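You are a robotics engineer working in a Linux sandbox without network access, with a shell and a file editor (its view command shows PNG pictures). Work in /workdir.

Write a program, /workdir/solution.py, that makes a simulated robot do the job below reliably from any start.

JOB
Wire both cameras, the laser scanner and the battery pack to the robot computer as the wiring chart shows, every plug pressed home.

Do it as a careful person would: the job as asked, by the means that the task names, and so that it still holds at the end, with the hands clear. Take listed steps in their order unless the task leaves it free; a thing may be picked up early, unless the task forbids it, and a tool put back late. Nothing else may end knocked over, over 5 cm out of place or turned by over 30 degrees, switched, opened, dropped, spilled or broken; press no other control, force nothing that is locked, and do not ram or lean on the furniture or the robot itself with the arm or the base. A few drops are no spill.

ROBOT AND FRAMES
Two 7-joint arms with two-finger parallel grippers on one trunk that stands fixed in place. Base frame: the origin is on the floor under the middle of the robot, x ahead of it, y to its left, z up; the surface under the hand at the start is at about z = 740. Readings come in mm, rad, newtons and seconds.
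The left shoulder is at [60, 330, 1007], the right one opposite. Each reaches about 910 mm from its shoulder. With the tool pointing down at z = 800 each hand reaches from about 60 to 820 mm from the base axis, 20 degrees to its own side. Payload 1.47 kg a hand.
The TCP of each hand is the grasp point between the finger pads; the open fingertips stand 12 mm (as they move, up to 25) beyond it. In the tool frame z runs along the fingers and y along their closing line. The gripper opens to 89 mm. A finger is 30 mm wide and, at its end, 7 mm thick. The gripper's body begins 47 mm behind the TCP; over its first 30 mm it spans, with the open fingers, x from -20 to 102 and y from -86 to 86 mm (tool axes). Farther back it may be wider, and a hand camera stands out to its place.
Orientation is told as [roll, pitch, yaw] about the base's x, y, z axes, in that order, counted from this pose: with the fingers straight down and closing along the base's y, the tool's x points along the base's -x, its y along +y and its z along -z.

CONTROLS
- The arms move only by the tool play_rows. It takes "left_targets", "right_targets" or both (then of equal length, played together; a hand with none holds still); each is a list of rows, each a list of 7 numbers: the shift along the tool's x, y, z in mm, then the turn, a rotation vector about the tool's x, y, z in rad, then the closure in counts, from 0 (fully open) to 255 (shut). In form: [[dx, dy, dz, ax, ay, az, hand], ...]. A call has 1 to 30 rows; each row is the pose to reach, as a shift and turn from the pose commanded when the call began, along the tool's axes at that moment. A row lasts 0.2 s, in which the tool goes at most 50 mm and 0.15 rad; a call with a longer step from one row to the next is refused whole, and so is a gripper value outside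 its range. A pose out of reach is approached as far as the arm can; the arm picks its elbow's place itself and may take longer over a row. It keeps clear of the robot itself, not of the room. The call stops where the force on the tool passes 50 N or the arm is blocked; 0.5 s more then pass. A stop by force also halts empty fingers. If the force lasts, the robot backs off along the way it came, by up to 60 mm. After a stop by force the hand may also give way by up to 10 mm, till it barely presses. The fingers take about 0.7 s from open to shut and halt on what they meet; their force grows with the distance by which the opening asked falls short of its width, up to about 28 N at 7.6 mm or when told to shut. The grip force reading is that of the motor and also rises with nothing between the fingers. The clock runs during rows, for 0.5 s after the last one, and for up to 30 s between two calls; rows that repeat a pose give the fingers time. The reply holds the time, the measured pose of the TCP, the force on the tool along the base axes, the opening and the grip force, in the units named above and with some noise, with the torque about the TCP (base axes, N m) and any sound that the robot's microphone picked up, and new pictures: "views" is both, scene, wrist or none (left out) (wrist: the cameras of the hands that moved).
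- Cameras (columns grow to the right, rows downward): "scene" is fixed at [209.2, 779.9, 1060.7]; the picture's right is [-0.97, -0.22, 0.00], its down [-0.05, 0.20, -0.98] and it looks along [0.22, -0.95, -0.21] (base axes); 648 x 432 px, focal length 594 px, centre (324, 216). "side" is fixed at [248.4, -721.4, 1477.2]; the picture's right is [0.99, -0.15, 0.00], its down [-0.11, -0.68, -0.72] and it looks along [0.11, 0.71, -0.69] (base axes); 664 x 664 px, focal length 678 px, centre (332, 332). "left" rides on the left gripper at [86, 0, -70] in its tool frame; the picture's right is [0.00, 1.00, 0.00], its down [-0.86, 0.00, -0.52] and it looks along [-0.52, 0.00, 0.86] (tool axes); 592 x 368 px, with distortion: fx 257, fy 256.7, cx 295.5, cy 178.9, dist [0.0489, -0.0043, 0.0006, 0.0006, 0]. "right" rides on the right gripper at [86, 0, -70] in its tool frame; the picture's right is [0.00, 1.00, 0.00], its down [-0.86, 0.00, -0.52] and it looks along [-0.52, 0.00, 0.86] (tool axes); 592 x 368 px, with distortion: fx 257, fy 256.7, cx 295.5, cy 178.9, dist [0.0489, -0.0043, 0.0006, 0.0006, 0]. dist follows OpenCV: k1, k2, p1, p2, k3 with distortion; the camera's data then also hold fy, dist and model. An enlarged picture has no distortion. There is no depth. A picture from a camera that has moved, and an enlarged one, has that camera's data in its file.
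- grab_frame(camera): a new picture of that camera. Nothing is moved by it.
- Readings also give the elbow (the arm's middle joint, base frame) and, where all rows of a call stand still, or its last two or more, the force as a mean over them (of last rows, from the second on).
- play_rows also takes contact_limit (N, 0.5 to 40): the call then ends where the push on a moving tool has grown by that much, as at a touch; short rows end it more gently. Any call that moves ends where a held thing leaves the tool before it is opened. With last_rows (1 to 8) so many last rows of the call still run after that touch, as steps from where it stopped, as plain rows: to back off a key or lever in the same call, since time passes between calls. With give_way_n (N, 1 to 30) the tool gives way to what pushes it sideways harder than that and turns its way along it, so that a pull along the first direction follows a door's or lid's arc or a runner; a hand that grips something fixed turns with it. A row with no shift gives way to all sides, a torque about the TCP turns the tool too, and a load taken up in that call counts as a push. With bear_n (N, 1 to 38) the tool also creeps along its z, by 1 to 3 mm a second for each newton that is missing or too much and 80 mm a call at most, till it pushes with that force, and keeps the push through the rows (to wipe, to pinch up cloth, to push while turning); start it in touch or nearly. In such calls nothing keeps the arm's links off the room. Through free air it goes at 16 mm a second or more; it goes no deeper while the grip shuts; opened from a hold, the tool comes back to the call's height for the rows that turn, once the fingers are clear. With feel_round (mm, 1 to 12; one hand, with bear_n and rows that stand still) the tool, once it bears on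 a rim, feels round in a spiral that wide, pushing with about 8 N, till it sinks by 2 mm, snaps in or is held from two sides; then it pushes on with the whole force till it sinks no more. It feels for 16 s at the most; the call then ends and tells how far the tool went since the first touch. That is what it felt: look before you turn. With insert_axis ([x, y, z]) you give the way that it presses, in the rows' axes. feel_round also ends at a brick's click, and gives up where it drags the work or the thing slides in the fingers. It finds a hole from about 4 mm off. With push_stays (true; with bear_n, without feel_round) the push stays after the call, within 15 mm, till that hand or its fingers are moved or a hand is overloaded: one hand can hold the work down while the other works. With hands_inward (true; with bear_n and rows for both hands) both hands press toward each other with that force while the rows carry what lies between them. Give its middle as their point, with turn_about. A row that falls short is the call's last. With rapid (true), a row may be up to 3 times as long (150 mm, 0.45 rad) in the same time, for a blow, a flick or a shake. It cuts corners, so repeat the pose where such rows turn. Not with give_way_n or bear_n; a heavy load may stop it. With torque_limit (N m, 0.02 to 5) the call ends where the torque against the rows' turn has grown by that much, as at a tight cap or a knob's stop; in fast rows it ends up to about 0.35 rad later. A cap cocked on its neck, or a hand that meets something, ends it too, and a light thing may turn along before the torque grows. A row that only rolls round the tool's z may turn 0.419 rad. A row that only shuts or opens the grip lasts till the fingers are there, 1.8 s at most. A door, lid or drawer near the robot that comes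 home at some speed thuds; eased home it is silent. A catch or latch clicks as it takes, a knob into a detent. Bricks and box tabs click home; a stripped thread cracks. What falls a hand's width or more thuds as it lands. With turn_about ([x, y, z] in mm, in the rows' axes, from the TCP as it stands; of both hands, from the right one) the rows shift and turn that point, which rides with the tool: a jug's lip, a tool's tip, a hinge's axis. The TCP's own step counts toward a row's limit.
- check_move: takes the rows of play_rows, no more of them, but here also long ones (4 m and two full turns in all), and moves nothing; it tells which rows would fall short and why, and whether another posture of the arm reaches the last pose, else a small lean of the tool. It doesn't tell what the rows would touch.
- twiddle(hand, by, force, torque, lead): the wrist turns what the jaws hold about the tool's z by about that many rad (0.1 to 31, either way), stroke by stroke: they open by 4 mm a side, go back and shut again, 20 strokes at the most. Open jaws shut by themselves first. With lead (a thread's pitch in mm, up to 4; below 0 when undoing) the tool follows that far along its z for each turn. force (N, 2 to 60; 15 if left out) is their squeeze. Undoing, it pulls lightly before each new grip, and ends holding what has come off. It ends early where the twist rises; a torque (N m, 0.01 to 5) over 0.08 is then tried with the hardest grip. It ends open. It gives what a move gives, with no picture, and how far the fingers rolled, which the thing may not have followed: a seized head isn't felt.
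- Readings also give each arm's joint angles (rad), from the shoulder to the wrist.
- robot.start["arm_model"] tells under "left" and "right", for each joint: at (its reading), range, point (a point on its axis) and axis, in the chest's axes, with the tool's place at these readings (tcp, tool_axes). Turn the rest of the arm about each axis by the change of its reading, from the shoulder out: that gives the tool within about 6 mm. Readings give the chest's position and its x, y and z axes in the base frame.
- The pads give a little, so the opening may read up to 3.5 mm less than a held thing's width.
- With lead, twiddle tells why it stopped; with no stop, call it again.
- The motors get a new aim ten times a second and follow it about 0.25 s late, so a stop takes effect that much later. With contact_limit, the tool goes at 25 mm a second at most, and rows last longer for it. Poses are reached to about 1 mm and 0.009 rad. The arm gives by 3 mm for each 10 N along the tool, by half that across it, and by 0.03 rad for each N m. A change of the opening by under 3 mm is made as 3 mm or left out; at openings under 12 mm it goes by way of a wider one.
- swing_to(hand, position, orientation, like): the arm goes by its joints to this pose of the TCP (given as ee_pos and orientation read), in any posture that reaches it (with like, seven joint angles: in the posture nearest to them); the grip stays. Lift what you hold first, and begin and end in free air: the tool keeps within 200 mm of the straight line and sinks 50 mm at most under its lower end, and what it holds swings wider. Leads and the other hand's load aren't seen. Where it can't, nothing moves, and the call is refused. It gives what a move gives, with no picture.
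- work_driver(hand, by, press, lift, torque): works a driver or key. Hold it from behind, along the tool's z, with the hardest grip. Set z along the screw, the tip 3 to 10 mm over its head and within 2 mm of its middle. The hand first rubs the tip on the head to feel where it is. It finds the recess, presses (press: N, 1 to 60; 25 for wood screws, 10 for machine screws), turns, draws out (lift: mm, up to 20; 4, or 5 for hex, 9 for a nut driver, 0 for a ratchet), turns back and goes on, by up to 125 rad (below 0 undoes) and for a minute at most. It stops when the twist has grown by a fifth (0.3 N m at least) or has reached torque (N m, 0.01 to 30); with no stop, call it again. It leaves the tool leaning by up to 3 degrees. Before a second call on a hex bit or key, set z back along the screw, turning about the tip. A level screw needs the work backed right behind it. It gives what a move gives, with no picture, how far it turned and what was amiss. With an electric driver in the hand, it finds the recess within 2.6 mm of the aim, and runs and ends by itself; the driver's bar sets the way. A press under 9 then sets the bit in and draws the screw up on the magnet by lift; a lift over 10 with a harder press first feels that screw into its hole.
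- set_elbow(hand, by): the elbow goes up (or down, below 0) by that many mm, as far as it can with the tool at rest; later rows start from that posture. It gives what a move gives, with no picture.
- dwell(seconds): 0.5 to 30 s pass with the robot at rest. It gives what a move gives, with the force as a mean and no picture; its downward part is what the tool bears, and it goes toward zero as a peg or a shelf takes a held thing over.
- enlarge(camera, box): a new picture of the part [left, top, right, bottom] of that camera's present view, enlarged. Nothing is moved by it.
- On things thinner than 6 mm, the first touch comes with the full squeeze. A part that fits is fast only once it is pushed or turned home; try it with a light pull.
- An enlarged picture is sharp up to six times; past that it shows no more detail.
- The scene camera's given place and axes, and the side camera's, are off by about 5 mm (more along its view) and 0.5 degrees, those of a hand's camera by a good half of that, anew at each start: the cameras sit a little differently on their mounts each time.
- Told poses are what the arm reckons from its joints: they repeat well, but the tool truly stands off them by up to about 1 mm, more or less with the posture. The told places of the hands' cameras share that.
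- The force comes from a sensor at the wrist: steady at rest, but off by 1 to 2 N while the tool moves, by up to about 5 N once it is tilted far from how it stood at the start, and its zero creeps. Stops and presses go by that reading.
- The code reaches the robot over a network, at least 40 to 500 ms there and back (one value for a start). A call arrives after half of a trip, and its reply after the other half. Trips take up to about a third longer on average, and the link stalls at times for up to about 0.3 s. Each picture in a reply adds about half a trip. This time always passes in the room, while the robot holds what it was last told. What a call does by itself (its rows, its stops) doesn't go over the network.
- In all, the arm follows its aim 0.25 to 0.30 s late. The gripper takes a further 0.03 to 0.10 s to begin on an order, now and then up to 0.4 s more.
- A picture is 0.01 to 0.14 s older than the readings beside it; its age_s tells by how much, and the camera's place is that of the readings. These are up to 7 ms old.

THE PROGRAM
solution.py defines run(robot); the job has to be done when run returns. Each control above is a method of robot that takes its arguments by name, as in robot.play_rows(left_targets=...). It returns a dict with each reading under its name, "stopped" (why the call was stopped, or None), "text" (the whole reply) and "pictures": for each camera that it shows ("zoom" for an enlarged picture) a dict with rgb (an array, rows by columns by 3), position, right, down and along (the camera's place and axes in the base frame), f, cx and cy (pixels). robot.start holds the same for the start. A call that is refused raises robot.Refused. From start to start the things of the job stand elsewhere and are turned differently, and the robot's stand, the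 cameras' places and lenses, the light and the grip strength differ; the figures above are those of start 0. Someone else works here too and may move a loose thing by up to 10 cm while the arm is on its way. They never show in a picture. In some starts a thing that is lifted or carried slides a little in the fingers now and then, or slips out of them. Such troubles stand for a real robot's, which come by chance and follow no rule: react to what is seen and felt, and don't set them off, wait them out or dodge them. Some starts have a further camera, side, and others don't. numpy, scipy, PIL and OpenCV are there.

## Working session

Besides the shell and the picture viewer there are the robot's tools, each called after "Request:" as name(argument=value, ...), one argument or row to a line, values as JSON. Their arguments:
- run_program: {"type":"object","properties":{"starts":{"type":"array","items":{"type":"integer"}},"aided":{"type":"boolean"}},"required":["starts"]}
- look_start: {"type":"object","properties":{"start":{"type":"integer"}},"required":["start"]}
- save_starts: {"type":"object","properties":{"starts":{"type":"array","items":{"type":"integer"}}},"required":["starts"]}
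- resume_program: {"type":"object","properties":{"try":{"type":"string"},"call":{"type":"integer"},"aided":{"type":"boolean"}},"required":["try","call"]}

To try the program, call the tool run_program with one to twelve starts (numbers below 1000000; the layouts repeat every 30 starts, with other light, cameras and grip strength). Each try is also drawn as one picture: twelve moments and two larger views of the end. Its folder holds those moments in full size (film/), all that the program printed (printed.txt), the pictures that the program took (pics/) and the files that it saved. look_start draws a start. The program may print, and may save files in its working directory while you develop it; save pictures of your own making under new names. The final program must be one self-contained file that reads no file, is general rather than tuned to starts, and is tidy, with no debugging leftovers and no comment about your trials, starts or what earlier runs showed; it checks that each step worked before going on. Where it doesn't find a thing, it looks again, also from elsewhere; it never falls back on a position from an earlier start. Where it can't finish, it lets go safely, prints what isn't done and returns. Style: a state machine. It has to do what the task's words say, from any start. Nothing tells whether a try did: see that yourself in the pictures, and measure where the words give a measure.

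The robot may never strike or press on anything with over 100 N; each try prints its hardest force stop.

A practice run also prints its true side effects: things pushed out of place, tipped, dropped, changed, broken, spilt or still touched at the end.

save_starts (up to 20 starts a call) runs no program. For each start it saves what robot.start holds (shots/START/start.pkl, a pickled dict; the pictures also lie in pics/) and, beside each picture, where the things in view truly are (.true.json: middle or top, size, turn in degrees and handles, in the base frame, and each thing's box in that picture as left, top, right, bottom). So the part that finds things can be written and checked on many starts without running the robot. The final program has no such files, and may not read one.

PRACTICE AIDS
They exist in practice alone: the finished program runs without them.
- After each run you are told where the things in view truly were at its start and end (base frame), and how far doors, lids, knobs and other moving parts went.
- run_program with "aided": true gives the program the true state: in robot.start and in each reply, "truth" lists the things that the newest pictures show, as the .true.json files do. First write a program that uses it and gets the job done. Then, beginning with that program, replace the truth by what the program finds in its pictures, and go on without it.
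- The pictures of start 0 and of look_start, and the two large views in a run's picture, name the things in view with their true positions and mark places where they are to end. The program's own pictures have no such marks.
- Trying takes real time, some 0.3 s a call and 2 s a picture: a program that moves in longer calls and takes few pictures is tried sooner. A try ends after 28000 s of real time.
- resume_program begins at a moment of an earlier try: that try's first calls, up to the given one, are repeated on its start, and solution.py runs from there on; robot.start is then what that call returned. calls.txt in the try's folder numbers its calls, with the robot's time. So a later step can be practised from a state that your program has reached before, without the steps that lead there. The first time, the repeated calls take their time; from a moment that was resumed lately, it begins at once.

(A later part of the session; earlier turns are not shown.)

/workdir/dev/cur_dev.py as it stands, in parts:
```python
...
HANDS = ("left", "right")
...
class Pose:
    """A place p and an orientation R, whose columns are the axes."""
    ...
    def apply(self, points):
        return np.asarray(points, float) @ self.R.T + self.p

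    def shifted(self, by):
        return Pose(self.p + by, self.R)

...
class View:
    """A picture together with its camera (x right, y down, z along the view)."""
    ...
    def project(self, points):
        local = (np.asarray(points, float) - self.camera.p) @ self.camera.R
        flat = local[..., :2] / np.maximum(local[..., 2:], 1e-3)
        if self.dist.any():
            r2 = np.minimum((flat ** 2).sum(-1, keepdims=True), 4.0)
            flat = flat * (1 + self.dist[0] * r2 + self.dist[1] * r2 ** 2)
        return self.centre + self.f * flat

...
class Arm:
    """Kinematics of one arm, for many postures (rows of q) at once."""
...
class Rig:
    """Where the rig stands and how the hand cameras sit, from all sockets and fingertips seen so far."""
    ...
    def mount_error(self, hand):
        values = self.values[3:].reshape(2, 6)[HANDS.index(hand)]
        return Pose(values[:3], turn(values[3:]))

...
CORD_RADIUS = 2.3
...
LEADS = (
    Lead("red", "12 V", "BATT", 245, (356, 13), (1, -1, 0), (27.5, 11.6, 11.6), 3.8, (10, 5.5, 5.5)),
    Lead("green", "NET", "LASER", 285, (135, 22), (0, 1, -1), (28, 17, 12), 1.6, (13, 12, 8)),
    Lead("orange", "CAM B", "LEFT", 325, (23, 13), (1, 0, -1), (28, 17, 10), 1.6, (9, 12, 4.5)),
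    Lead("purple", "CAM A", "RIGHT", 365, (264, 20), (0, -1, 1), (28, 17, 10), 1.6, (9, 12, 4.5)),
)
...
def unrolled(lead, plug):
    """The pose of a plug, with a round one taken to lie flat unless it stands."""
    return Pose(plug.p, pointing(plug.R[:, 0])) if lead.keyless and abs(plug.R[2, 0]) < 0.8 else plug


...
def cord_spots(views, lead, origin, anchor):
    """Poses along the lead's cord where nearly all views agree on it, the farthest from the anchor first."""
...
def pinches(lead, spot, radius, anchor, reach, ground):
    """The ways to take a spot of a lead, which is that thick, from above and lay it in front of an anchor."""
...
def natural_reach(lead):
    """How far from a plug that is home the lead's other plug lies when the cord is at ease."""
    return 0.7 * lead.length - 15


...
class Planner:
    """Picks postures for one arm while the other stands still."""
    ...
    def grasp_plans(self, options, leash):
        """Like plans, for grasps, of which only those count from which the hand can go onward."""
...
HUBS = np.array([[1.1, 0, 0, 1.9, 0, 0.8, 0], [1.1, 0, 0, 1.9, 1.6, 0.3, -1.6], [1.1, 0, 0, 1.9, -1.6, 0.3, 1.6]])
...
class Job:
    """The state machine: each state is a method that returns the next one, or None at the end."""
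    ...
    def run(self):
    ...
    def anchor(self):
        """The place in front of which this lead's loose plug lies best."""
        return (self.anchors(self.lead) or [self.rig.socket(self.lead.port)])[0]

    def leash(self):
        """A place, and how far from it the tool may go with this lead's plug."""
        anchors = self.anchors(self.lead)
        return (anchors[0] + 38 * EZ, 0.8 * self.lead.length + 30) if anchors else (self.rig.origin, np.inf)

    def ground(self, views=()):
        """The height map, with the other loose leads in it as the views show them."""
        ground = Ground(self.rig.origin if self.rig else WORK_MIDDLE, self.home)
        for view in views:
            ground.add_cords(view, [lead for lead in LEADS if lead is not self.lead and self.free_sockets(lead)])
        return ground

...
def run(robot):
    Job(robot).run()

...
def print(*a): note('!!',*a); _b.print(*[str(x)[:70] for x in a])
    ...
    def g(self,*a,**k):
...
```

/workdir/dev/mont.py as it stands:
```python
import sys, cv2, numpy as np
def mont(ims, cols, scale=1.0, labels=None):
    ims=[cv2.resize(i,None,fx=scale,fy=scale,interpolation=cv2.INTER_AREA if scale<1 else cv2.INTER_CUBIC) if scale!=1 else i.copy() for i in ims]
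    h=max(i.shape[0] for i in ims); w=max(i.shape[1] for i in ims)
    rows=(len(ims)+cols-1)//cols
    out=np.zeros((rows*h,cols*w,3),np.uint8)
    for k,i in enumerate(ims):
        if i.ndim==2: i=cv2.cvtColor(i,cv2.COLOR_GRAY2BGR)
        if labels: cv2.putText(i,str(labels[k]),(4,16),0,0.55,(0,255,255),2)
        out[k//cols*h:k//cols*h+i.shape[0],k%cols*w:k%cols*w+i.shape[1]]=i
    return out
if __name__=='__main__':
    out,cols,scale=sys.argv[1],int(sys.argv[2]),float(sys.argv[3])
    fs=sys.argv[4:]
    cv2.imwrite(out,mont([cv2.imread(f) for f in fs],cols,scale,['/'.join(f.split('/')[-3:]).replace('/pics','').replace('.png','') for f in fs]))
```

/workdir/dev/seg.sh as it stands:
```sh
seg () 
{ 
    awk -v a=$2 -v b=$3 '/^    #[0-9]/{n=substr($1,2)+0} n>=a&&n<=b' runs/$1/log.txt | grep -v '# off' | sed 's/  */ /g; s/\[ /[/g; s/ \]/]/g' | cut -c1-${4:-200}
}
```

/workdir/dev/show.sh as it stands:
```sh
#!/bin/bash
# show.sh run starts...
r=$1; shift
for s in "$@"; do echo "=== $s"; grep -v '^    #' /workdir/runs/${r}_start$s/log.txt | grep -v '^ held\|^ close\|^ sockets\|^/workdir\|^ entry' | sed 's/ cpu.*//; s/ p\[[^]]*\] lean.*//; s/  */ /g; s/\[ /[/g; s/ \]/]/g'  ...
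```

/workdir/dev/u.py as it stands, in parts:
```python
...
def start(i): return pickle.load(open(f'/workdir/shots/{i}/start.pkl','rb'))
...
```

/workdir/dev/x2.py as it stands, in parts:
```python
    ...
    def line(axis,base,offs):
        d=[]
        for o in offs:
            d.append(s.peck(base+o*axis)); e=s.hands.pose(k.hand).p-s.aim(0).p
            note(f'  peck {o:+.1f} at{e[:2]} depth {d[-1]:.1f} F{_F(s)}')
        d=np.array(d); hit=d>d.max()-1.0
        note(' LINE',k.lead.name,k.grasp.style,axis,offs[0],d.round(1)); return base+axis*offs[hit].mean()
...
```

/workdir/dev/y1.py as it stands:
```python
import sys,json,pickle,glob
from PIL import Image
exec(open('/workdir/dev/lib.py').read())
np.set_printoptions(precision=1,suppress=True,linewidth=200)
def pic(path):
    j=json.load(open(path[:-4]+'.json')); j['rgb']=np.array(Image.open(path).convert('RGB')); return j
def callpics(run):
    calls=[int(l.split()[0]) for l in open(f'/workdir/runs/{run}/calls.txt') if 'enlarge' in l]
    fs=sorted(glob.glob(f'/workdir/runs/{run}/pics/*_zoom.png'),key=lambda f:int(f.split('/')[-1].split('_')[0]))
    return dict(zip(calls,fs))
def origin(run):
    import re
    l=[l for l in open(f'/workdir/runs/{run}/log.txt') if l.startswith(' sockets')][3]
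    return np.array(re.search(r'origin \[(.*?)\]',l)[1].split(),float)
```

```bash
cd /workdir && cat src/e_rig.py src/b_geom.py; cat dev/o8.py; cat dev/p1.py | head -30; cat dev/mk.sh dev/build.sh
```

```text
# ---------------------------------------------------------------- the rig

BENCH = 740.0
WORK_MIDDLE = np.array([550.0, 0.0, 0.0])

# Half sizes (x, y) of the holes and how round their corners are.
HOLES = {"usb": (2.85, 6.6, 0.0), "net": (4.6, 6.35, 0.0), "barrel": (3.15, 3.15, 3.15)}
RIM = 0.8

# Each socket: its place from the middle of the computer's row of ports, its
# kind, and how light the top round it is (0 is the hole, 1 the rim).
SOCKETS = {
    "LEFT": ((14, 205, 788), "usb", 2.0),
    "LASER": ((-14, 128, 778), "net", 0.3),
    "CAM A": ((0, 54, 788), "usb", 0.1),
    "CAM B": ((0, 18, 788), "usb", 0.1),
    "NET": ((0, -18, 788), "net", 0.1),
    "12 V": ((0, -54, 788), "barrel", 0.1),
    "BATT": ((-10, -128, 782), "barrel", 0.4),
    "RIGHT": ((14, -205, 788), "usb", 2.0),
}


def socket_scores(view, name, place, reach, step):
    """How much the picture looks like that socket at each level offset from a place."""
    _, kind, top = SOCKETS[name]
    half_x, half_y, corner = HOLES[kind]
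    xs, ys = (step * np.arange(-n, n + 1) for n in (int((half_x + 3) / step), int((half_y + 3) / step)))
    beyond = np.abs(level_grid(xs, ys, 0)[..., :2]) - [half_x - corner, half_y - corner]
    outside = np.linalg.norm(np.maximum(beyond, 0), axis=2) + np.minimum(beyond.max(2), 0) - corner
    pattern = np.clip(outside / step + 0.5, 0, 1) + (top - 1) * np.clip((outside - RIM) / step + 0.5, 0, 1)
    to_mm = np.linalg.inv(view.project(place + np.eye(3)[:2]) - view.project(place))
    blur = np.minimum(np.hypot(1.1 * np.linalg.norm(to_mm, axis=0), 0.15), 3.0) / step
    pattern = cv2.GaussianBlur(pattern.astype(np.float32), (0, 0), sigmaX=blur[1], sigmaY=blur[0])

    n = int(reach / step)
    xs, ys = (step * np.arange(-n - len(v) // 2, n + len(v) // 2 + 1) for v in (xs, ys))
    pixels = view.project(level_grid(place[0] + xs, place[1] + ys, place[2]))
    patch = sample(view.rgb.mean(2).astype(np.float32), pixels)
    patch += np.random.default_rng(0).normal(0, 0.7, patch.shape).astype(np.float32)
    scores = cv2.matchTemplate(patch, pattern, cv2.TM_CCOEFF_NORMED)
    unseen = cv2.matchTemplate(np.float32(~view.shows(pixels)), np.ones_like(pattern), cv2.TM_CCORR)
    return np.where(unseen < 0.5, scores, 0)


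def peak(scores):
    """The best offset from the middle of a score map, in its steps, and the score."""
    i, j = np.unravel_index(scores.argmax(), scores.shape)
    at = np.array([i, j], float)
    if not (0 < i < scores.shape[0] - 1 and 0 < j < scores.shape[1] - 1):
        return at * 0, 0.0
    for axis, (a, b, c) in enumerate((scores[i - 1:i + 2, j], scores[i, j - 1:j + 2])):
        at[axis] += 0.5 * (a - c) / min(a - 2 * b + c, -1e-9)
    return at - (np.array(scores.shape) - 1) / 2, float(scores[i, j])


def spot_socket(view, name, place, reach):
    """The pixel of a socket that is expected near a place, or None."""
    if not view.shows(view.project(place), 5) or view.scale(place) < 0:
        return None
    step = float(np.clip(0.8 / view.scale(place), 0.15, 0.4))
    offset, score = peak(socket_scores(view, name, place, reach, step))
    return view.project(place + [*(offset * step), 0]) if score > 0.72 else None


def spot_fingertip(view, tool, corner):
    """The pixel of a finger's outer corner, given in the tool's frame, against the bench; or None."""
    step, outward = 0.1, np.sign(corner[1])
    axes = np.array([[0, outward, 0], [0, 0, 1]])
    offsets = level_grid(*2 * [step * np.arange(-110, 111)], 0)[..., :2]
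    rgb = sample(view.rgb.astype(np.float32), view.project(tool.apply(corner + offsets @ axes)))
    dark, bright = np.percentile(rgb.max(2), [3, 80])
    light = np.maximum(rgb.max(2), 3 * np.ptp(rgb, axis=2))
    patch = np.clip((light - dark) / (bright - dark + 1), 0.35, 0.7).astype(np.float32)
    patch += np.random.default_rng(0).normal(0, 0.01, patch.shape).astype(np.float32)
    pattern = np.clip(offsets[80:-80, 80:-80].max(2) / 0.3 + 0.5, 0, 1).astype(np.float32)
    offset, score = peak(cv2.matchTemplate(patch, pattern, cv2.TM_CCOEFF_NORMED))
    return view.project(tool.apply(corner + step * offset @ axes)) if score > 0.85 else None


def find_rig(views):
    """The rig's origin, from the pattern of all its sockets; None if that is not plain."""
    step, total = 0.7, 0
    for view in views:
        scores = 0
        for name, (place, _, _) in SOCKETS.items():
            likeness = np.maximum(socket_scores(view, name, WORK_MIDDLE + place, 230, step), 0)
            scores += cv2.dilate(likeness ** 3, np.ones((5, 5)))
        total += cv2.dilate(scores, np.ones((21, 21)))
    offset, score = peak(cv2.GaussianBlur(total, (0, 0), 5))
    return WORK_MIDDLE + [*(offset * step), 0] if score > 4.5 else None


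class Rig:
    """Where the rig stands and how the hand cameras sit, from all sockets and fingertips seen so far."""

    def __init__(self, origin):
        self.first = origin
        self.values = np.zeros(15)
        self.sightings = []

    @property
    def origin(self):
        return self.first + self.values[:3]

    def socket(self, name):
        return self.origin + SOCKETS[name][0]

    def mount_error(self, hand):
        values = self.values[3:].reshape(2, 6)[HANDS.index(hand)]
        return Pose(values[:3], turn(values[3:]))

    def learn_sockets(self, picture, hand, names, reach):
        """Take in those of the named sockets that the picture shows.

        Returns for each the place on its line of sight that is nearest to where it should be.
        """
        told, view = View(picture), View(picture, self.mount_error(hand))
        pixels = {name: spot_socket(view, name, self.socket(name), reach) for name in names}
        pixels = {name: pixel for name, pixel in pixels.items() if pixel is not None}
        for name, pixel in pixels.items():
            doubt = np.hypot(0.25 / view.scale(self.socket(name)), 0.4)
            self.add(hand, told, pixel, self.first + SOCKETS[name][0], told.camera.R, doubt)
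        self.adjust()
        view = View(picture, self.mount_error(hand))
        rays = {name: view.rays(pixel) for name, pixel in pixels.items()}
        return {name: view.camera.p + ray * ((self.socket(name) - view.camera.p) @ ray) for name, ray in rays.items()}

    def learn_fingers(self, picture, hand, tool, corners):
        """Take in the fingers' corners, given in the tool's frame; returns whether the picture shows them."""
        told, view = View(picture), View(picture, self.mount_error(hand))
        pixels = [spot_fingertip(view, tool, corner) for corner in corners]
        if any(pixel is None for pixel in pixels):
            return False
        for corner, pixel in zip(corners, pixels):
            self.add(hand, told, pixel, tool.apply(corner), np.zeros((3, 3)), 0.1)
        self.adjust()
        return True

    def add(self, hand, told, pixel, place, moves_with_rig, doubt):
        ray = told.rays(pixel) @ told.camera.R
        self.sightings.append((HANDS.index(hand), told.camera.inverse().apply(place), moves_with_rig, ray, doubt))

    def adjust(self):
        if not self.sightings:
            return
        hands, places, axes, rays, doubts = (np.array(v) for v in zip(*self.sightings))
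        spread = np.array([30, 30, 1.0] + 2 * [1.6, 1.6, 3.5, 0.004, 0.004, 0.004])

        def misses(values):
            mounts = values[3:].reshape(2, 6)[hands]
            seen = Rotation.from_rotvec(-mounts[:, 3:]).apply(places + values[:3] @ axes - mounts[:, :3])
            miss = np.cross(seen, rays) / doubts[:, None]
            miss /= (1 + axes.any((1, 2))[:, None] * (miss ** 2).sum(1, keepdims=True) / 6) ** 0.4
            return np.concatenate([miss.ravel(), values / spread])

        self.values = least_squares(misses, self.values, x_scale=spread, max_nfev=60).x
# ---------------------------------------------------------------- geometry

EX, EY, EZ = np.eye(3)
HANDS = ("left", "right")
SIDE = {"left": 1.0, "right": -1.0}
TOOL_DOWN = np.diag([-1.0, 1.0, -1.0])


def unit(v):
    v = np.asarray(v, float)
    return v / np.linalg.norm(v, axis=-1, keepdims=True)


def turn(vector):
    return Rotation.from_rotvec(vector).as_matrix()


def turn_vector(matrix):
    return Rotation.from_matrix(matrix).as_rotvec()


def angle_between(a, b):
    """Angle between two orientations."""
    trace = np.einsum("...ij,...ij->...", a, b)
    return np.arccos(np.clip((trace - 1) / 2, -1, 1))


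class Pose:
    """A place p and an orientation R, whose columns are the axes."""

    def __init__(self, p, R):
        self.p, self.R = np.array(p, float), np.array(R, float)

    def __mul__(self, other):
        return Pose(self.p + self.R @ other.p, self.R @ other.R)

    def inverse(self):
        return Pose(-self.R.T @ self.p, self.R.T)

    def apply(self, points):
        return np.asarray(points, float) @ self.R.T + self.p

    def shifted(self, by):
        return Pose(self.p + by, self.R)

    def nudged(self, step):
        """Shifted by step[:3] and turned by step[3:6], both in its own axes."""
        return self * Pose(step[:3], turn(step[3:6]))

    def toward(self, other, share):
        swing = turn_vector(self.R.T @ other.R)
        return Pose(self.p + share * (other.p - self.p), self.R @ turn(share * swing))


class View:
    """A picture together with its camera (x right, y down, z along the view)."""

    def __init__(self, picture, mount_error=None):
        self.rgb = np.ascontiguousarray(picture["rgb"][:, :, :3])
        u, _, vt = np.linalg.svd(np.stack([picture[k] for k in ("right", "down", "along")], 1))
        self.camera = Pose(picture["position"], u @ vt)
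        if mount_error is not None:
            self.camera = self.camera * mount_error
        self.f = np.array([picture["f"], picture.get("fy", picture["f"])], float)
        self.centre = np.array([picture["cx"], picture["cy"]], float) - 0.5
        self.dist = np.array(picture.get("dist", np.zeros(5)), float)
        self.size = np.array(self.rgb.shape[1::-1])
        self.colours = {}
        self.covers = []  # outlines of what stands in front of the plugs

    def project(self, points):
        local = (np.asarray(points, float) - self.camera.p) @ self.camera.R
        flat = local[..., :2] / np.maximum(local[..., 2:], 1e-3)
        if self.dist.any():
            r2 = np.minimum((flat ** 2).sum(-1, keepdims=True), 4.0)
            flat = flat * (1 + self.dist[0] * r2 + self.dist[1] * r2 ** 2)
        return self.centre + self.f * flat

    def rays(self, pixels):
        bent = (np.asarray(pixels, float) - self.centre) / self.f
        flat = bent
        for _ in range(5 if self.dist.any() else 0):
            r2 = (flat ** 2).sum(-1, keepdims=True)
            flat = bent / (1 + self.dist[0] * r2 + self.dist[1] * r2 ** 2)
        return unit(np.concatenate([flat, np.ones_like(flat[..., :1])], -1)) @ self.camera.R.T

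    def on_level(self, pixels, z):
        rays = self.rays(pixels)
        return self.camera.p + rays * (z - self.camera.p[2]) / np.minimum(rays[..., 2:], -1e-3)

    def scale(self, point):
        """Pixels to the mm at that point."""
        return self.f[0] / ((point - self.camera.p) @ self.camera.R[:, 2])

    def shows(self, pixels, margin=0):
        return ((pixels >= margin) & (pixels <= self.size - 1 - margin)).all(-1)


def sample(image, pixels):
    """Values of an image at fractional pixels; zero outside of it."""
    pixels = np.clip(np.asarray(pixels, np.float32), -9, 9000)
    flat = pixels.reshape(-1, 2)
    count = len(flat)
    grid = np.zeros((-(-count // 1024) * 1024, 2), np.float32)
    grid[:count] = flat
    values = cv2.remap(image, grid.reshape(-1, 1024, 2), None, cv2.INTER_LINEAR)
    return values.reshape(-1, *image.shape[2:])[:count].reshape(pixels.shape[:-1] + image.shape[2:])


def level_grid(xs, ys, z):
    x, y = np.meshgrid(xs, ys, indexing="ij")
    return np.stack([x, y, np.full(x.shape, float(z))], -1)


from o1 import *
def case(st,home,lname,s,p,d,roll=0):
    L=[x for x in LEADS if x.name==lname][0]
    o,H,_=setup(st%30); P=rolled(Pose(o+p,pointing(unit(np.array(d,float)))),np.radians(roll)); G=Ground(o,home); P=laid_flat(L,P) or P
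    a=o+SOCKETS[[x for x in L.sockets if x!=s][0]][0]; leash=(a+38*EZ,0.8*L.length+30)
    gs=grasps(L,P,G); W=fit_for(L,P,gs,o+SOCKETS[s][0],G)
    print(st,lname,s,p,d,'origin',o[:2],'grasps',len(gs),'fit',[(g.style,round(g.cost,1),round(float(g.crowding(G)))) for g in W])
    for h in HANDS:
        pl=Planner(H,h,G); r=pl.grasp_plans(W,leash); print('   ',h,[(round(p.cost,1),p.option.style) for p in r[:3]],'postures',len(pl.postures(W)[0]) if W else None)
if __name__=='__main__':
    case(51,{'12 V'},'red','BATT',[-145.3,-109,746],[-10,-100,0])
    case(51,{'12 V'},'red','BATT',[-169,-52,748],[-95,-30,0])
    case(65,{'12 V','LASER','NET','RIGHT','CAM A'},'red','BATT',[-122,-82,746],[-46,-89,0])
    case(65,{'12 V','LASER','NET','RIGHT','CAM A'},'red','BATT',[-150,-122,746],[-82,-57,0])
    case(65,{'12 V','LASER','NET','RIGHT','CAM A','LEFT'},'red','BATT',[-114,66,746],[-60,80,0])
    case(66,{'CAM A','CAM B','RIGHT','LEFT','NET','BATT'},'green','LASER',[-151,113,746],[-100,4,0])
from v1 import *
exec(open('lib.py').read())
np.set_printoptions(precision=2,suppress=True,linewidth=200)
cal=pickle.load(open('out/cal.pkl','rb'))
def cview(i,k):
    p=S[i]['shots'][k]; m=cal['m'][cal['st'].index(i),HANDS.index(p['hand'])]
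    return View(p,Pose(m[:3],turn(m[3:])))
def tplugs(i):
    T=[t for t in truth(i) if 'plug' in t['name']]; out=[]
    for t in T:
        L=[l for l in LEADS if l.name in t['name']][0]; o=[u for u in T if u['name']==t['name'] and u is not t][0]
        y=np.radians(t['yaw']); d=np.array([-np.sin(y),np.cos(y),0]); d*=np.sign(d@(np.array(t['centre'])-o['centre']))
        out.append((L,Pose(np.array(t['centre'])-d*(L.depth-10)/2,np.stack([d,np.cross(EZ,d),EZ],1)),t))
    return out
def draw(v,L,P,half=34,size=260):
    c=v.project(P.p); s=v.scale(P.p); k=size/(2*half*s)
    M=np.array([[k,0,size/2-k*c[0]],[0,k,size/2-k*c[1]]]); im=cv2.warpAffine(v.rgb,M,(size,size),flags=cv2.INTER_CUBIC)
    if im.mean()<60: im=np.clip(im*2.0,0,255).astype(np.uint8)
    im=im[:,:,::-1].copy()
    pts,_=outline(v,L,P)
    for q in v.project(pts)*k+M[:,2]: cv2.circle(im,tuple(np.round(q*8).astype(int)),5,(0,255,255),-1,cv2.LINE_AA,3)
    cv2.polylines(im,[np.round((hull(v,P.apply(L.tip))[1]*k+M[:,2])*8).astype(np.int32)],True,(255,0,0),1,cv2.LINE_AA,3)
    return im
if __name__=='__main__':
  ims=[];lab=[]
  for i in S:
    for L,P,t in tplugs(i):
        ks=[k for k in S[i]['shots'] if k.split('_')[0] in('near','far','prez','pre','plug0','plug1','plug2')]
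        vs=[(k,cview(i,k)) for k in ks]; vs=[(k,v) for k,v in vs if v.scale(P.p)>1.2 and v.shows(v.project(P.p),25*v.scale(P.p))]
        if len(vs)<2: continue
#!/bin/bash
cd /workdir; ./dev/build.sh dev/lib.py; ./dev/build.sh solution.py dev/dbg.py "$@" dev/guard.py; python dev/undef.py dev/lib.py; python dev/undef.py solution.py
#!/bin/bash
# usage: build.sh out extra...
cd /workdir; out=$1; shift; cat src/[a-y]_*.py "$@" > $out
```

```bash
cd /workdir && cat > dev/r1.py <<'EOF'
from y1 import *
import time
class FH:
    def __init__(s,st,q): s.arms={h:Arm(st,h) for h in HANDS}; s.q=q; s.hubs={h:[np.array(st[h+'_joint angles']),*HUBS] for h in HANDS}
    def joints(s,h): return s.q[h]
def load(run,call,lname):
    st=int(run.split('start')[1]); start=pickle.load(open(f'/workdir/shots/{st%30}/start.pkl','rb'))
    d=pickle.load(open(f'/workdir/runs/{run}/p{call:03d}_{lname}.pkl','rb'))
    J=Job.__new__(Job); J.hands=FH(start,d['q']); J.rig=Rig(d['origin']); J.rig.__dict__.update(pickle.load(open(f'/workdir/runs/{run}/rig.pkl','rb')))
    J.home=d['home']; J.lead=[l for l in LEADS if l.name==lname][0]; J.plugs={J.lead:[(Pose(p,R),n) for p,R,n in d['plugs']]}
    J.pinched=[]; J.hitches,J.tries,J.presses=Counter(),Counter(),Counter(); J.task=None
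    cp=callpics(run); wide=[]
    for c in sorted(cp):
        if c<=call:
            j=json.load(open(cp[c][:-4]+'.json'))
            if j['f']<450 and j['position'][2]>1040: wide.append(c)
    def V(c):
        p=pic(cp[c]); return View(p,J.rig.mount_error('left' if p['position'][1]>J.rig.origin[1] else 'right'))
    J.wide=[V(c) for c in wide[-4:]]; J.views=J.wide[-2:]; J.calls=wide[-4:]
    return J
if __name__=='__main__':
    J=load('018_start51',291,'purple'); print(J.calls,[v.camera.p-J.rig.origin for v in J.wide]); J.views=J.wide[:2]
    L=J.lead; G=J.ground(J.views); a=J.anchor()
    spots=[(unrolled(L,p).shifted(-b*p.R[:,0]),L.half[2]) for p,_ in J.plugs[L] for b in (0,18)]+[(s,CORD_RADIUS) for s in cord_spots(J.wide,L,J.rig.origin,a)]
    for s,r in spots:
        op=pinches(L,s,r,a,np.clip(np.linalg.norm(s.p-a),110,natural_reach(L)),G)
        print(s.p-J.rig.origin,s.R[:,0].round(2),[round(float(g.cost)) for g in op],[[round(p.cost) for p in Planner(J.hands,h,G).grasp_plans(op,J.leash())] for h in HANDS])
    ims=[]
    for v in J.wide:
        im=v.rgb[:,:,::-1].copy()
        for s,r in spots: cv2.line(im,*[tuple(int(x) for x in v.project(s.apply([k,0,0]))) for k in (-5,5)],(0,255,255),1)
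        ims.append(im)
    cv2.imwrite('/tmp/m.jpg',np.vstack([np.hstack(ims[:2]),np.hstack(ims[2:])]))
EOF
cd dev && ls ../shots | tr '\n' ' ' && python r1.py
```

```text
0 1 10 1001 11 12 123456 13 14 15 16 17 18 19 2 20 2002 21 22 23 24 25 26 27 28 29 3 3003 4 4004 5 5005 51 6 6006 654321 7 7007 8 8008 9 9009 [273, 275, 284, 285] [array([-229.8,  340.1, 1125.6]), array([-233.4, -338.6, 1130.1]), array([  -0.7,  171.4, 1067.3]), array([ -43.5, -220. , 1070.8])]
[-60.5 106.6 745.3] [-0.  1.  0.] [] [[], []]
[-60.3  88.6 745.3] [-0.  1.  0.] [] [[], []]
[-60.9  91.3 746.3] [-0.1  1.  -0.1] [] [[], []]
[-60.1  73.1 745.6] [-0.  1.  0.] [] [[], []]
[-59.2  52.7 745.9] [-0.1  1.  -0. ] [] [[], []]
[-58.7  35.  749.4] [-0.   1.  -0.2] [] [[], []]
[-57.6  16.6 754.8] [-0.1  0.9 -0.3] [] [[], []]
[-53.9  -0.1 761.6] [-0.3  0.8 -0.4] [] [[], []]
[-47.3 -16.9 771.6] [-0.3  0.8 -0.5] [] [[], []]
[-41.5 -31.3 781.1] [-0.4  0.8 -0.5] [] [[], []]
```

View /tmp/m.jpg

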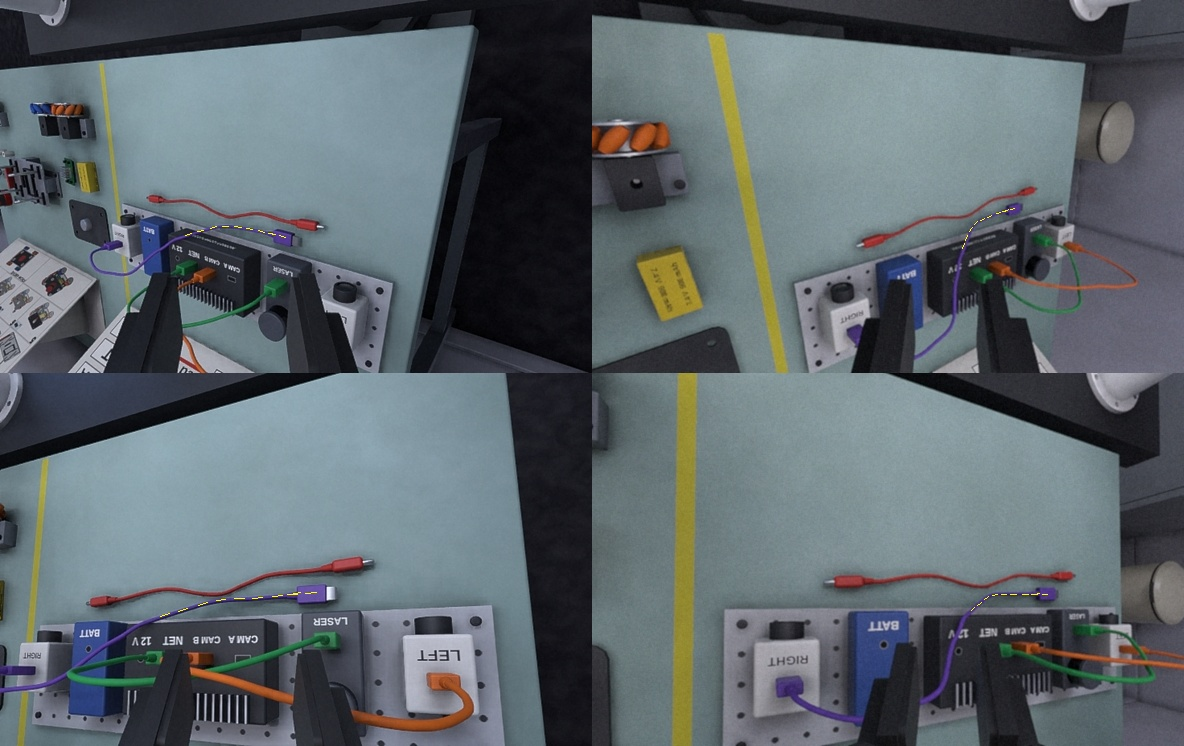

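```bash
cd /workdir && dev/show.sh 018 70 | cut -c1-200 | grep -v '^ under' | sed -n '1,200p' | grep -n "red\|press\|!!\|DONE" | head -60; for s in 66 67 68 69 71; do dev/show.sh 018 $s | grep "===\|DONE\|MISS\|PUSH\|!!\|UPPER" | tr '\n' ';' | cut -c1-700; echo; done
```

```text
2:UPPER ['red', 'green', 'orange', 'purple'] of 4
3: plug red p[-73. 131.9 745.5] d[5 100 -1] roll-3 [0.84, 0.88] d001
4: plug red p[-86.5 -159.2 746.4] d[-4 -100 0] roll2 [0.89, 0.86] d003
5:#33 TASK red 12 V right y-159 plan7.1 grasp0.9 (-1, 72)
6: press 1 SNAP at [-0.1 0. 2.2] 0.9@4 2.0@6 2.8@7 3.4@9 4.3@13 4.9@14 8.7@11 end [1.1 0.] [-3.3 -1.9]
7: plug red p[-71. 132.8 753.9] d[-58 63 -51] roll-11 [0.97, 0.56] d008
8:#74 TASK red BATT right y133 plan2.6 grasp0.1 (-1, 72)
10:!! approach: the red plug is no longer where it was
11: plug red p[-70.9 133. 753.9] d[-58 64 -51] roll-11 [0.97, 0.58] d011
12:#88 TASK red BATT left y133 plan5.0 grasp0.1 (-1, 72)
14:!! approach: the red plug is no longer where it was
15: plug red p[-71.2 133.2 753.9] d[-58 63 -51] roll-11 [0.97, 0.57] d014
16:#106 TASK red BATT right y133 plan5.6 grasp3.1 (-1, 72)
18:!! approach: the red plug is no longer where it was
19: plug red p[-71.2 133.2 753.7] d[-58 63 -52] roll-11 [0.92, 0.54] d017
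20:#120 TASK red BATT right y133 plan6.6 grasp2.3 (1, 55)
21: plug red p[-70.7 133.5 753.7] d[-57 63 -53] roll18 [0.93, 0.95] d019
22:#134 TASK red BATT right y133 plan6.6 grasp2.3 (1, 55)
23:#134 TASK red None right y133 plan9.9 grasp0.7 ()
24:#134 DONE search
25:#145 DONE fetch
26:#149 DONE lay_down
27: plug red p[-153.8 -50. 750.8] d[-70 -66 -28] roll-16 [0.94, 0.94] d021
28:#158 TASK red BATT left y-50 plan4.2 grasp0.0 (-1, 72)
29: press 1 SNAP at [0.5 -0.5 2.9] 1.9@4 2.6@5 3.2@6 4.4@7 4.7@10 5.5@13 5.9@14 9.5@11 end [0.1 -0.5] [-3.3 3.6]
30: standing red [-0.1 0.5 1.5] [0.61, 0.67] d026
32: plug red p[-76.3 -53.3 757.8] d[-37 -57 -73] roll-29 [0.79, 0.95] d028
33:#214 TASK red BATT right y-53 plan3.1 grasp0.1 (-1, 72)
34: press 1 SNAP at [-0. -0.1 2.5] 1.6@4 2.1@5 3.8@8 4.5@10 5.1@13 5.5@15 9.2@13 end [0.1 1.] [-2. 0.2]
39: press 1 SNAP at [0.1 0. 3.] 2.0@3 3.0@4 4.4@3 6.4@6 7.2@8 7.5@11 8.0@13 8.3@15 12.6@12 end [0.3 0.] [-1.9 1.3]
42: press 1 SNAP at [0. 0.2 2.4] 2.3@2 3.9@4 6.4@3 7.4@7 8.0@10 8.8@13 9.1@14 13.0@11 end [-0.1 -0.1] [-3.8 1.2]
47: press 1 SNAP at [-0.2 0.8 2.5] 0.9@4 1.3@5 1.5@8 3.0@10 3.4@13 4.1@15 8.1@11 end [0.7 0.3] [-3. -1.7]
50: press 1 SNAP at [0.6 0.2 2.6] 1.1@4 2.0@6 2.4@9 3.4@10 4.5@13 8.9@10 end [0.3 -0.1] [-3.2 0.9]
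54: press 1 SNAP at [0.4 -0.1 2.8] 1.3@3 2.1@5 2.7@8 3.8@10 4.3@12 4.9@15 8.9@12 end [0.7 0.3] [-2.4 -0.1]
57: press 1 SNAP at [0.1 -0.1 3.] 0.7@3 1.7@6 2.1@8 3.2@9 3.8@12 4.4@14 8.3@11 end [0.3 0.5] [-1.7 -1.3]
58: standing red [0.3 -0.8 1.9] [0.77, 0.74] d069
59: standing red [-0.5 0.1 0.5] [0.95, 0.94] d071
67:!! All eight plugs are home.
=== 66;UPPER ['red', 'purple'] of 4;UPPER ['green', 'orange', 'purple'] of 3;#180 DONE search;#191 DONE fetch;#194 DONE lay_down;#216 DONE search;#223 DONE fetch;#226 DONE lay_down;UPPER ['orange', 'purple'] of 2;#410 DONE search;#418 DONE fetch;#421 DONE lay_down;!! All eight plugs are home.;

=== 67;UPPER ['red', 'green', 'orange', 'purple'] of 4;UPPER ['green', 'orange', 'purple'] of 3;#169 DONE search;#177 DONE fetch;#180 DONE lay_down;UPPER ['orange', 'purple'] of 2;!! All eight plugs are home.;

=== 68;UPPER ['red', 'green', 'orange', 'purple'] of 4;UPPER ['green', 'orange', 'purple'] of 3; press 1 MISS at [0.3 0.1 2.5] 2.4@2 2.5@4 2.7@9 2.7@10 2.8@12 end [-0.4 -0.6] [-1.4 -1.2]; press 2 MISS at [1.4 -0.4 2.6] 2.4@2 2.5@6 2.4@8 2.4@10 2.5@13 end [2.1 0.] [-0.1 -0.1]; press 3 MISS at [-1.1 0.5 2.1] 1.1@3 1.0@6 1.1@8 1.2@11 end [-1.2 0.3] [0.1 0.5]; press 4 MISS at [0.2 1.6 2.1] 1.0@4 1.0@6 1.1@8 1.1@11 end [0. 1.3] [1. 0.5]; press 5 MISS at [0.5 -1.2 2.4] 1.0@4 1.0@6 1.0@7 1.1@11 end [0.7 -1.2] [1. 0.2];UPPER ['orange', 'purple'] of 2;#291 DONE search;#299 DONE fetch;#303 DONE lay_down;#327 DONE search;#336 DONE fetch;#340 DONE lay_down;#449 DONE search;#457 DONE fetch;#460 DONE lay_

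=== 69;UPPER ['red', 'green', 'purple'] of 4;UPPER ['green', 'purple'] of 3;UPPER ['purple'] of 2;!! All eight plugs are home.;

=== 71;UPPER ['red', 'green', 'orange', 'purple'] of 4;UPPER ['green', 'orange', 'purple'] of 3;UPPER ['orange', 'purple'] of 2;!! All eight plugs are home.;
```

```bash
cd /workdir && . dev/seg.sh; seg 018_start70 158 260 190; cd runs/018_start70; python ../../dev/mont.py /tmp/m.jpg 3 0.7 d024_held.jpg d025_held.jpg d026_stand.jpg d027_stand.jpg d028_far.jpg d029_far.jpg d069_stand.jpg d070_stand.jpg d071_stand.jpg
```

```text
 #159 play_ l t237 p[465.5 259.2 1062.5] q[1.7 0.1 -1.9 1.9 0.7 1.7 2.7] F[-0.3 0.7 0.7] M[-2. -2. 6.] gap19.9 
 #160 swing l t239 p[489.5 179.8 998.1] q[1.3 0.2 -1.2 1.8 0.4 1.5 2.4] F[0. 0.1 0.1] M[-1. 2. 2.] gap19.9 
 #161 swing l t241 p[499.1 70.8 929.8] q[0.9 0.3 -0.4 1.7 0.2 1.3 2.] F[0. 0.3 0.1] M[-3. 1. 2.] gap19.9 
 #162 swing l t242 p[468.3 -80.2 909.6] q[0.6 0.4 0.3 1.7 -0.1 1.1 1.6] F[0.1 0. -0.1] M[0. 2. 1.] gap19.9 
 #163 play_ l t244 p[468.1 -79.7 801.9] q[0.6 0.6 0.2 1.8 -0.1 0.8 1.6] F[0. 0.2 0.3] M[-3. 1. 1.] gap19.9 
 close p[-153.8 -49.4 750.8] d[-70 -66 -27] roll-15 cost0.0 (-1, 72) p[-4.6 -0. 21.7] lean-72.0 yaw-0.0 roll-15.4 [0.79] true-est[-0. -0. 0.8] d023
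 #165 play_ l t247 p[472.3 -75.9 785.] q[0.6 0.6 0.2 1.8 -0.1 0.8 1.6] F[0. 0.2 0.2] M[-2. 0. 1.] gap19.9 
 #166 play_ l t249 p[475. -72.8 771.7] q[0.6 0.6 0.2 1.8 -0.1 0.8 1.6] F[0.1 0. 0.] M[0. 2. 1.] gap19.9 
 #167 play_ l t250 p[474.8 -73. 771.8] q[0.6 0.6 0.2 1.8 -0.1 0.8 1.6] F[0.1 0.2 0.] M[-2. 1. 1.] gap11.5 
 #168 play_ l t252 p[475.1 -73.6 850.3] q[0.6 0.5 0.2 1.7 -0.1 0.9 1.6] F[-0.1 -0.1 -0.4] M[2. 0. 1.] gap11.5 
 held p[-5.1 0. 22.] lean-70.6 yaw-0.1 roll1.1 area 75 gap 11.5 [0.86] true-est[0.3 0.7 0.5] d024
 #170 swing l t254 p[500.2 -100.8 852.3] q[0.7 0.6 0.2 1.5 -0.6 1.1 1.8] F[-0.1 -0.1 -0.5] M[3. -3. 2.] gap11.5 
 #171 swing l t256 p[525.6 -128.6 855.] q[0.8 0.7 0.3 1.5 -1.2 1.1 2.] F[0.5 0.1 -0.3] M[-2. 1. 3.] gap11.5 
 #172 swing l t258 p[550.4 -156.6 857.1] q[0.8 0.7 0.2 1.7 -1.8 1.1 2.4] F[0. 0.7 0.3] M[-7. 6. -7.] gap11.5 
 #173 play_ l t259 p[595.7 -156.2 852.5] q[0.8 0.8 0.2 1.6 -1.9 1. 2.3] F[0.1 0.2 0.2] M[-5. 3. -2.] gap11.5 
 sockets 1 origin [624.9 -27.6 -0.6] BATT[0.8 -0.6 0.3]
 entry head0 away [-1. -0.] cost0.0
 #175 play_ l t261 p[596.7 -157.2 833.5] q[0.8 0.8 0.2 1.6 -1.9 1. 2.3] F[0.2 0.4 0.2] M[-6. 3. -4.] gap11.5 
 held p[-5. 0. 22.1] lean-70.8 yaw-0.1 roll-0.4 area 75 gap 11.5 [0.89] true-est[-0.8 -0.1 0.6] d025
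 #177 play_ l t262 p[596.5 -155.7 827.] q[0.8 0.8 0.2 1.6 -1.9 1. 2.4] F[-0.1 0.1 0.4] M[-5. 4. 0.] gap11.5 
 #178 play_ l t264 p[596.1 -155.6 820.1] q[0.8 0.9 0.2 1.6 -1.9 1. 2.4] F[0. 0.4 0.3] M[-6. 3. -4.] gap11.5 
 #179 play_ l t266 p[596. -155.7 815.3] q[0.8 0.9 0.2 1.6 -1.9 1. 2.4] F[-1.1 1.4 3.8] M[-1. 5. 1.] gap11.5 
 #180 play_ l t267 p[596. -155.6 814.5] q[0.8 0.9 0.2 1.6 -1.9 1. 2.4] F[-0.4 0.6 4.9] M[-4. -2. -1.] gap11.5 
 #181 play_ l t268 p[595.8 -155.6 813.8] q[0.8 0.9 0.2 1.6 -1.9 1. 2.4] F[0.8 0. 6.5] M[-6. -11. -1.] gap11.5 
 #182 play_ l t270 p[595.8 -155.5 812.6] q[0.8 0.9 0.2 1.6 -1.9 1. 2.4] F[0.1 0.2 7.6] M[-6. -7. -3.] gap11.5 
 #183 play_ l t271 p[595.5 -155.3 812.1] q[0.8 0.9 0.2 1.6 -2. 1. 2.4] F[1.1 -0.1 9.8] M[-8. -15. -5.] gap11.5 
 #184 play_ l t272 p[595.5 -155.4 811.3] q[0.8 0.9 0.2 1.6 -2. 1. 2.4] F[-1.1 0.8 12.9] M[-5. -10. -4.] gap11.5 
 #185 play_ l t274 p[595.4 -155.3 810.8] q[0.8 0.9 0.2 1.6 -2. 1. 2.4] F[0. -0.2 14.3] M[-7. -20. -1.] gap11.5 
 #186 play_ l t275 p[595.6 -155.1 807.2] q[0.8 0.9 0.2 1.6 -2. 1. 2.4] F[3.4 -3.1 11.] M[-12. -18. -10.] gap11.5 heard: snap
 press 1 release SNAP at [0.5 -0.5 2.9] 1.9@4 2.6@5 3.2@6 4.4@7 4.7@10 5.5@13 5.9@14 9.5@11 end [0.1 -0.5] [-3.3 3.6]
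 #187 play_ l t276 p[595.7 -155.2 807.2] q[0.8 0.9 0.2 1.6 -2. 1. 2.4] F[0.4 -0.2 1.3] M[-3. 7. -2.] gap11.5 
 #188 play_ l t277 p[595.6 -155.1 807.1] q[0.8 0.9 0.2 1.6 -2. 1. 2.4] F[0.4 0.3 0.4] M[-5. 4. -4.] gap16.3 
 #189 play_ l t280 p[535.4 -154.3 877.3] q[0.8 0.6 0.2 1.8 -1.9 1.1 2.4] F[0.2 0.3 0.6] M[-5. 6. -4.] gap16.3 
 #190 swing l t282 p[602.9 91.9 908.7] q[0.5 0.5 0.2 1.8 -1.2 1.2 2.5] F[0.3 0. 0.1] M[-4. 1. 3.] gap16.3 heard: pop
 #191 swing l t283 p[541.4 245.9 922.4] q[0.2 0.3 0.3 1.8 -0.6 1.4 2.6] F[0. 0.1 -0.2] M[3. -1. 0.] gap16.3 
 #192 swing l t285 p[472. 277.8 963.7] q[-0.2 0.1 0.3 1.9 -0. 1.5 2.7] F[0.1 0.3 0.3] M[-3. 3. 2.] gap16.3 
 #193 swing l t287 p[464.7 259.6 1062.5] q[-0.3 -0.1 0.1 1.9 0.6 1.6 2.8] F[-0.2 0.6 0.6] M[-3. -1. 4.] gap16.3 
 standing red [-0.1 0.5 1.5] [0.61, 0.67] true-est[0.1 1.6 2.9] d026
 #199 swing l t291 p[527.9 232.6 1013.3] q[0.2 0.3 -0.5 1.7 0.8 1.8 2.8] F[-0.3 0.8 0.8] M[0. -2. 7.] gap16.3 
 #200 swing l t293 p[561.2 146.6 985.7] q[0.8 0.7 -1.1 1.4 1. 1.9 2.8] F[-0.4 0.8 0.5] M[-6. -4. 7.] gap16.3 
 #201 swing r t294 p[527.9 -256.8 1021.8] q[2. -1. -1.5 1.6 -0.3 1.6 -2.7] F[0.2 0. 0.8] M[-9. -2. 2.] gap24.4 
 #202 swing r t296 p[590.8 -199.3 981.] q[2.5 -1.1 -1.8 1.1 -0.4 1.8 -2.7] F[0.3 0. 0.4] M[-1. 0. 1.] gap24.4 
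 #206 swing l t299 p[512.4 203.1 1024.] q[1.3 0.4 -1.5 1.8 0.8 1.6 2.7] F[-0.2 0.3 0.9] M[1. -2. 3.] gap16.3 
 #207 swing l t301 p[464.9 259.1 1062.] q[1.7 0.1 -2. 1.9 0.7 1.7 2.7] F[-0.1 0.4 0.6] M[1. 0. 3.] gap16.3 
 #208 swing r t303 p[528.7 -256. 1022.1] q[2. -1.1 -1.5 1.6 -0.3 1.6 -2.7] F[0.2 -0.1 0.7] M[-5. -3. 1.] gap24.4 
 #209 swing r t305 p[465.6 -313.7 1062.7] q[1.6 -1. -1.3 1.9 -0.3 1.6 -2.8] F[0.4 0.1 1.] M[-9. -1. 4.] gap24.4 
INSPECT home ['12 V']
 plug red p[-76.3 -53.3 757.8] d[-37 -57 -73] roll-29 [0.79, 0.95] true-est[-0.5 0.9 0.8] d028
#214 TASK red BATT right y-53 plan3.1 grasp0.1 (-1, 72) p[-4.6 -0. 21.7] lean-72.0 yaw-0.0 roll-19.0 cpu2.7
 #215 play_ r t311 p[466.1 -314.5 1062.7] q[1.6 -1. -1.3 1.9 -0.3 1.6 -2.8] F[0.3 0.2 0.7] M[-9. -1. 3.] gap19.2 
 #216 swing r t313 p[477.3 -144.1 1067.7] q[1.5 -0.4 -1.2 2. 0.4 1.2 -2.1] F[0.6 0.1 1.] M[-12. 4. 6.] gap19.2 
 #217 swing r t316 p[540. -110. 909.8] q[1.3 0.3 -1.1 2.1 1. 0.9 -1.5] F[0.2 0.6 0.9] M[-14. 3. 0.] gap19.2 
 #218 play_ r t318 p[540.2 -110.4 799.8] q[1.1 0.5 -0.9 2.2 1.4 0.8 -1.8] F[0.1 0.7 0.8] M[-16. 1. 1.] gap19.2 
 close p[-77.2 -52.8 758.2] d[-38 -58 -72] roll-29 cost0.1 (-1, 72) p[-4.6 -0. 21.7] lean-72.0 yaw-0.0 roll-19.2 [0.98] true-est[0.3 0.4 0.4] d030
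 #220 play_ r t320 p[543.8 -96.9 788.4] q[1.1 0.6 -0.8 2.1 1.4 0.8 -1.8] F[0.2 0.6 0.8] M[-15. 3. 1.] gap19.2 
 #221 play_ r t322 p[547.6 -87.3 778.5] q[1.1 0.6 -0.8 2.1 1.4 0.8 -1.8] F[0.2 0.6 0.8] M[-14. 4. 0.] gap19.2 
 #222 play_ r t323 p[547.5 -87.4 778.5] q[1.1 0.6 -0.8 2.1 1.4 0.8 -1.8] F[0.1 0.5 0.8] M[-12. 1. 0.] gap11.5 
 #223 play_ r t325 p[547.2 -87.5 850.6] q[1.2 0.4 -0.9 2.1 1.2 0.8 -1.6] F[0.2 0.6 0.6] M[-14. 3. 0.] gap11.5 
 held p[-4.8 -0. 20.7] lean-74.4 yaw0.0 roll1.1 area 97 gap 11.5 [0.83] true-est[0.5 0.1 0.7] d031
 #225 swing r t328 p[541.5 -97.3 848.7] q[1.1 0.4 -0.9 2.3 1.9 0.9 -2.2] F[0.4 1.9 0.7] M[-27. 9. -4.] gap11.5 
 #226 swing r t330 p[560.8 -189. 855.9] q[1. 0.3 -0.9 2.6 2.7 1.1 -2.8] F[0.5 3.6 0.4] M[-19. 8. -39.] gap11.5 
 #227 play_ r t331 p[598.3 -165. 850.6] q[1. 0.4 -0.8 2.4 2.7 1. -2.7] F[0.5 3.7 0.4] M[-19. 7. -38.] gap11.5 
 sockets 1 origin [624.8 -27.6 -0.5] BATT[-0.6 1.2 0.]
 entry head30 away [-0.9 -0.5] cost0.0
 #229 play_ r t333 p[598.3 -164.2 831.3] q[1. 0.5 -0.8 2.4 2.8 1.1 -2.7] F[0.6 3.5 0.2] M[-17. 5. -37.] gap11.5 
 held p[-4.4 0. 20.6] lean-75.5 yaw-0.2 roll0.6 area 100 gap 11.5 [0.9] true-est[0.7 -0.4 0.5] d032
 #231 play_ r t334 p[598.1 -164.1 824.6] q[1. 0.5 -0.7 2.4 2.8 1.1 -2.7] F[0.5 3.7 0.2] M[-17. 6. -40.] gap11.5 
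 #232 play_ r t336 p[598. -163.7 817.2] q[1. 0.6 -0.7 2.4 2.8 1.1 -2.7] F[0.5 3.6 0.3] M[-17. 7. -38.] gap11.5 
 #233 play_ r t338 p[598.2 -165.1 813.] q[1. 0.6 -0.7 2.4 2.8 1.2 -2.7] F[0.3 1.9 3.8] M[-18. 3. -40.] gap11.5 
 #234 play_ r t339 p[597.8 -165.1 812.4] q[1. 0.6 -0.7 2.4 2.8 1.2 -2.7] F[0.6 2.4 5.6] M[-15. -2. -41.] gap11.5 
 #235 play_ r t340 p[597.9 -165.2 810.7] q[0.9 0.6 -0.7 2.4 2.8 1.2 -2.7] F[0.9 3. 8.4] M[-12. -5. -40.] gap11.5 
 #236 play_ r t342 p[597.8 -165.4 809.9] q[0.9 0.6 -0.7 2.4 2.8 1.2 -2.7] F[0.9 3.3 10.3] M[-8. -10. -39.] gap11.5 
 #237 play_ r t343 p[597.6 -165.3 809.2] q[0.9 0.6 -0.7 2.4 2.8 1.2 -2.7] F[-0.6 3.1 13.6] M[-5. -12. -37.] gap11.5 
 #238 play_ r t344 p[597.5 -165.4 808.7] q[0.9 0.6 -0.7 2.4 2.8 1.2 -2.7] F[-0.2 3.7 15.6] M[-2. -15. -39.] gap11.5 
 #239 play_ r t346 p[597.7 -165.2 805.] q[0.9 0.6 -0.7 2.4 2.9 1.2 -2.7] F[2.3 4.5 13.4] M[-3. -15. -41.] gap11.5 heard: snap
 press 1 release SNAP at [-0. -0.1 2.5] 1.6@4 2.1@5 3.8@8 4.5@10 5.1@13 5.5@15 9.2@13 end [0.1 1.] [-2. 0.2]
 #240 play_ r t347 p[597.7 -165.2 805.] q[0.9 0.6 -0.7 2.4 2.9 1.2 -2.7] F[0.8 3.6 0.9] M[-18. 9. -41.] gap11.5 
 #241 play_ r t348 p[597.7 -165.2 805.] q[0.9 0.6 -0.7 2.4 2.9 1.2 -2.7] F[0.6 3.6 0.5] M[-15. 7. -41.] gap16.3 
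 #242 play_ r t351 p[545.5 -196.2 874.6] q[1. 0.2 -0.9 2.6 2.7 1.1 -2.8] F[0.6 3.7 0.4] M[-16. 6. -41.] gap16.3 
 #243 swing r t353 p[508. -63.6 1051.1] q[1. -0.1 -0.8 2.5 1.9 1.2 -2.8] F[0.9 3.2 1.] M[-12. 3. -2.] gap16.3 
 #244 swing r t354 p[421.7 -67.7 1146.6] q[1.3 -0.4 -1.1 2.3 1.2 1.3 -2.8] F[0.5 2.1 0.8] M[-13. -2. 13.] gap16.3 
 #245 swing r t356 p[402.3 -166.3 1139.2] q[1.4 -0.7 -1.2 2.1 0.5 1.4 -2.8] F[0.4 0.9 1.3] M[-21. -4. 9.] gap16.3 
 #246 swing r t358 p[465.3 -315. 1062.6] q[1.6 -1. -1.3 1.9 -0.3 1.6 -2.8] F[0.1 0.3 0.9] M[-13. -2. 3.] gap16.3 
UPPER ['green', 'orange', 'purple'] of 3
 plug green p[-159.3 177.6 744.7] d[-2 100 1] roll0 [0.91, 0.91] true-est[-0.5 1.4 1.8] d033
 plug green p[-153.7 -153.9 745.5] d[2 -100 1] roll0 [0.79, 0.84] true-est[-0.2 0.9 1.] d035
#253 TASK green NET left y-154 plan3.7 grasp0.0 (-1, 72) p[-3.6 -0. 24.1] lean-72.0 yaw-0.0 roll0.0 cpu1.8
 #254 play_ l t365 p[465.6 259.5 1062.5] q[1.7 0.1 -1.9 1.9 0.7 1.7 2.7] F[-0.2 0.7 1.1] M[1. -3. 5.] gap24.4 
 #255 swing l t366 p[500.6 192.4 1005.6] q[1.4 0.2 -1.3 1.8 0.5 1.5 2.7] F[0. 0.4 0.5] M[-4. 0. 2.] gap24.4 
 #256 swing l t368 p[523.9 101.2 935.4] q[1. 0.3 -0.7 1.8 0.3 1.2 2.6] F[0. 0.2 0.4] M[-3. 0. 1.] gap24.4 
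 #257 swing l t370 p[513.3 -23.2 880.9] q[0.7 0.4 -0.1 1.7 0.1 1. 2.5] F[-0.1 0.1 0.] M[-2. -1. 0.] gap24.4 
 #258 swing l t372 p[470.9 -170.7 910.6] q[0.4 0.5 0.5 1.6 -0.1 0.8 2.4] F[-0.2 0.3 0.3] M[-3. -1. 2.] gap24.4 
 #259 play_ l t374 p[470.7 -170.5 799.6] q[0.5 0.7 0.4 1.7 -0.1 0.6 2.4] F[-0.2 0.5 0.7] M[-3. -1. 1.] gap24.4 
 close p[-154.1 -153.2 746.5] d[2 -100 0] roll0 cost0.0 (-1, 72) p[-3.5 -0. 24.5] lean-72.0 yaw-0.0 roll0.0 [0.84] true-est[0.3 0.2 0.] d037
```

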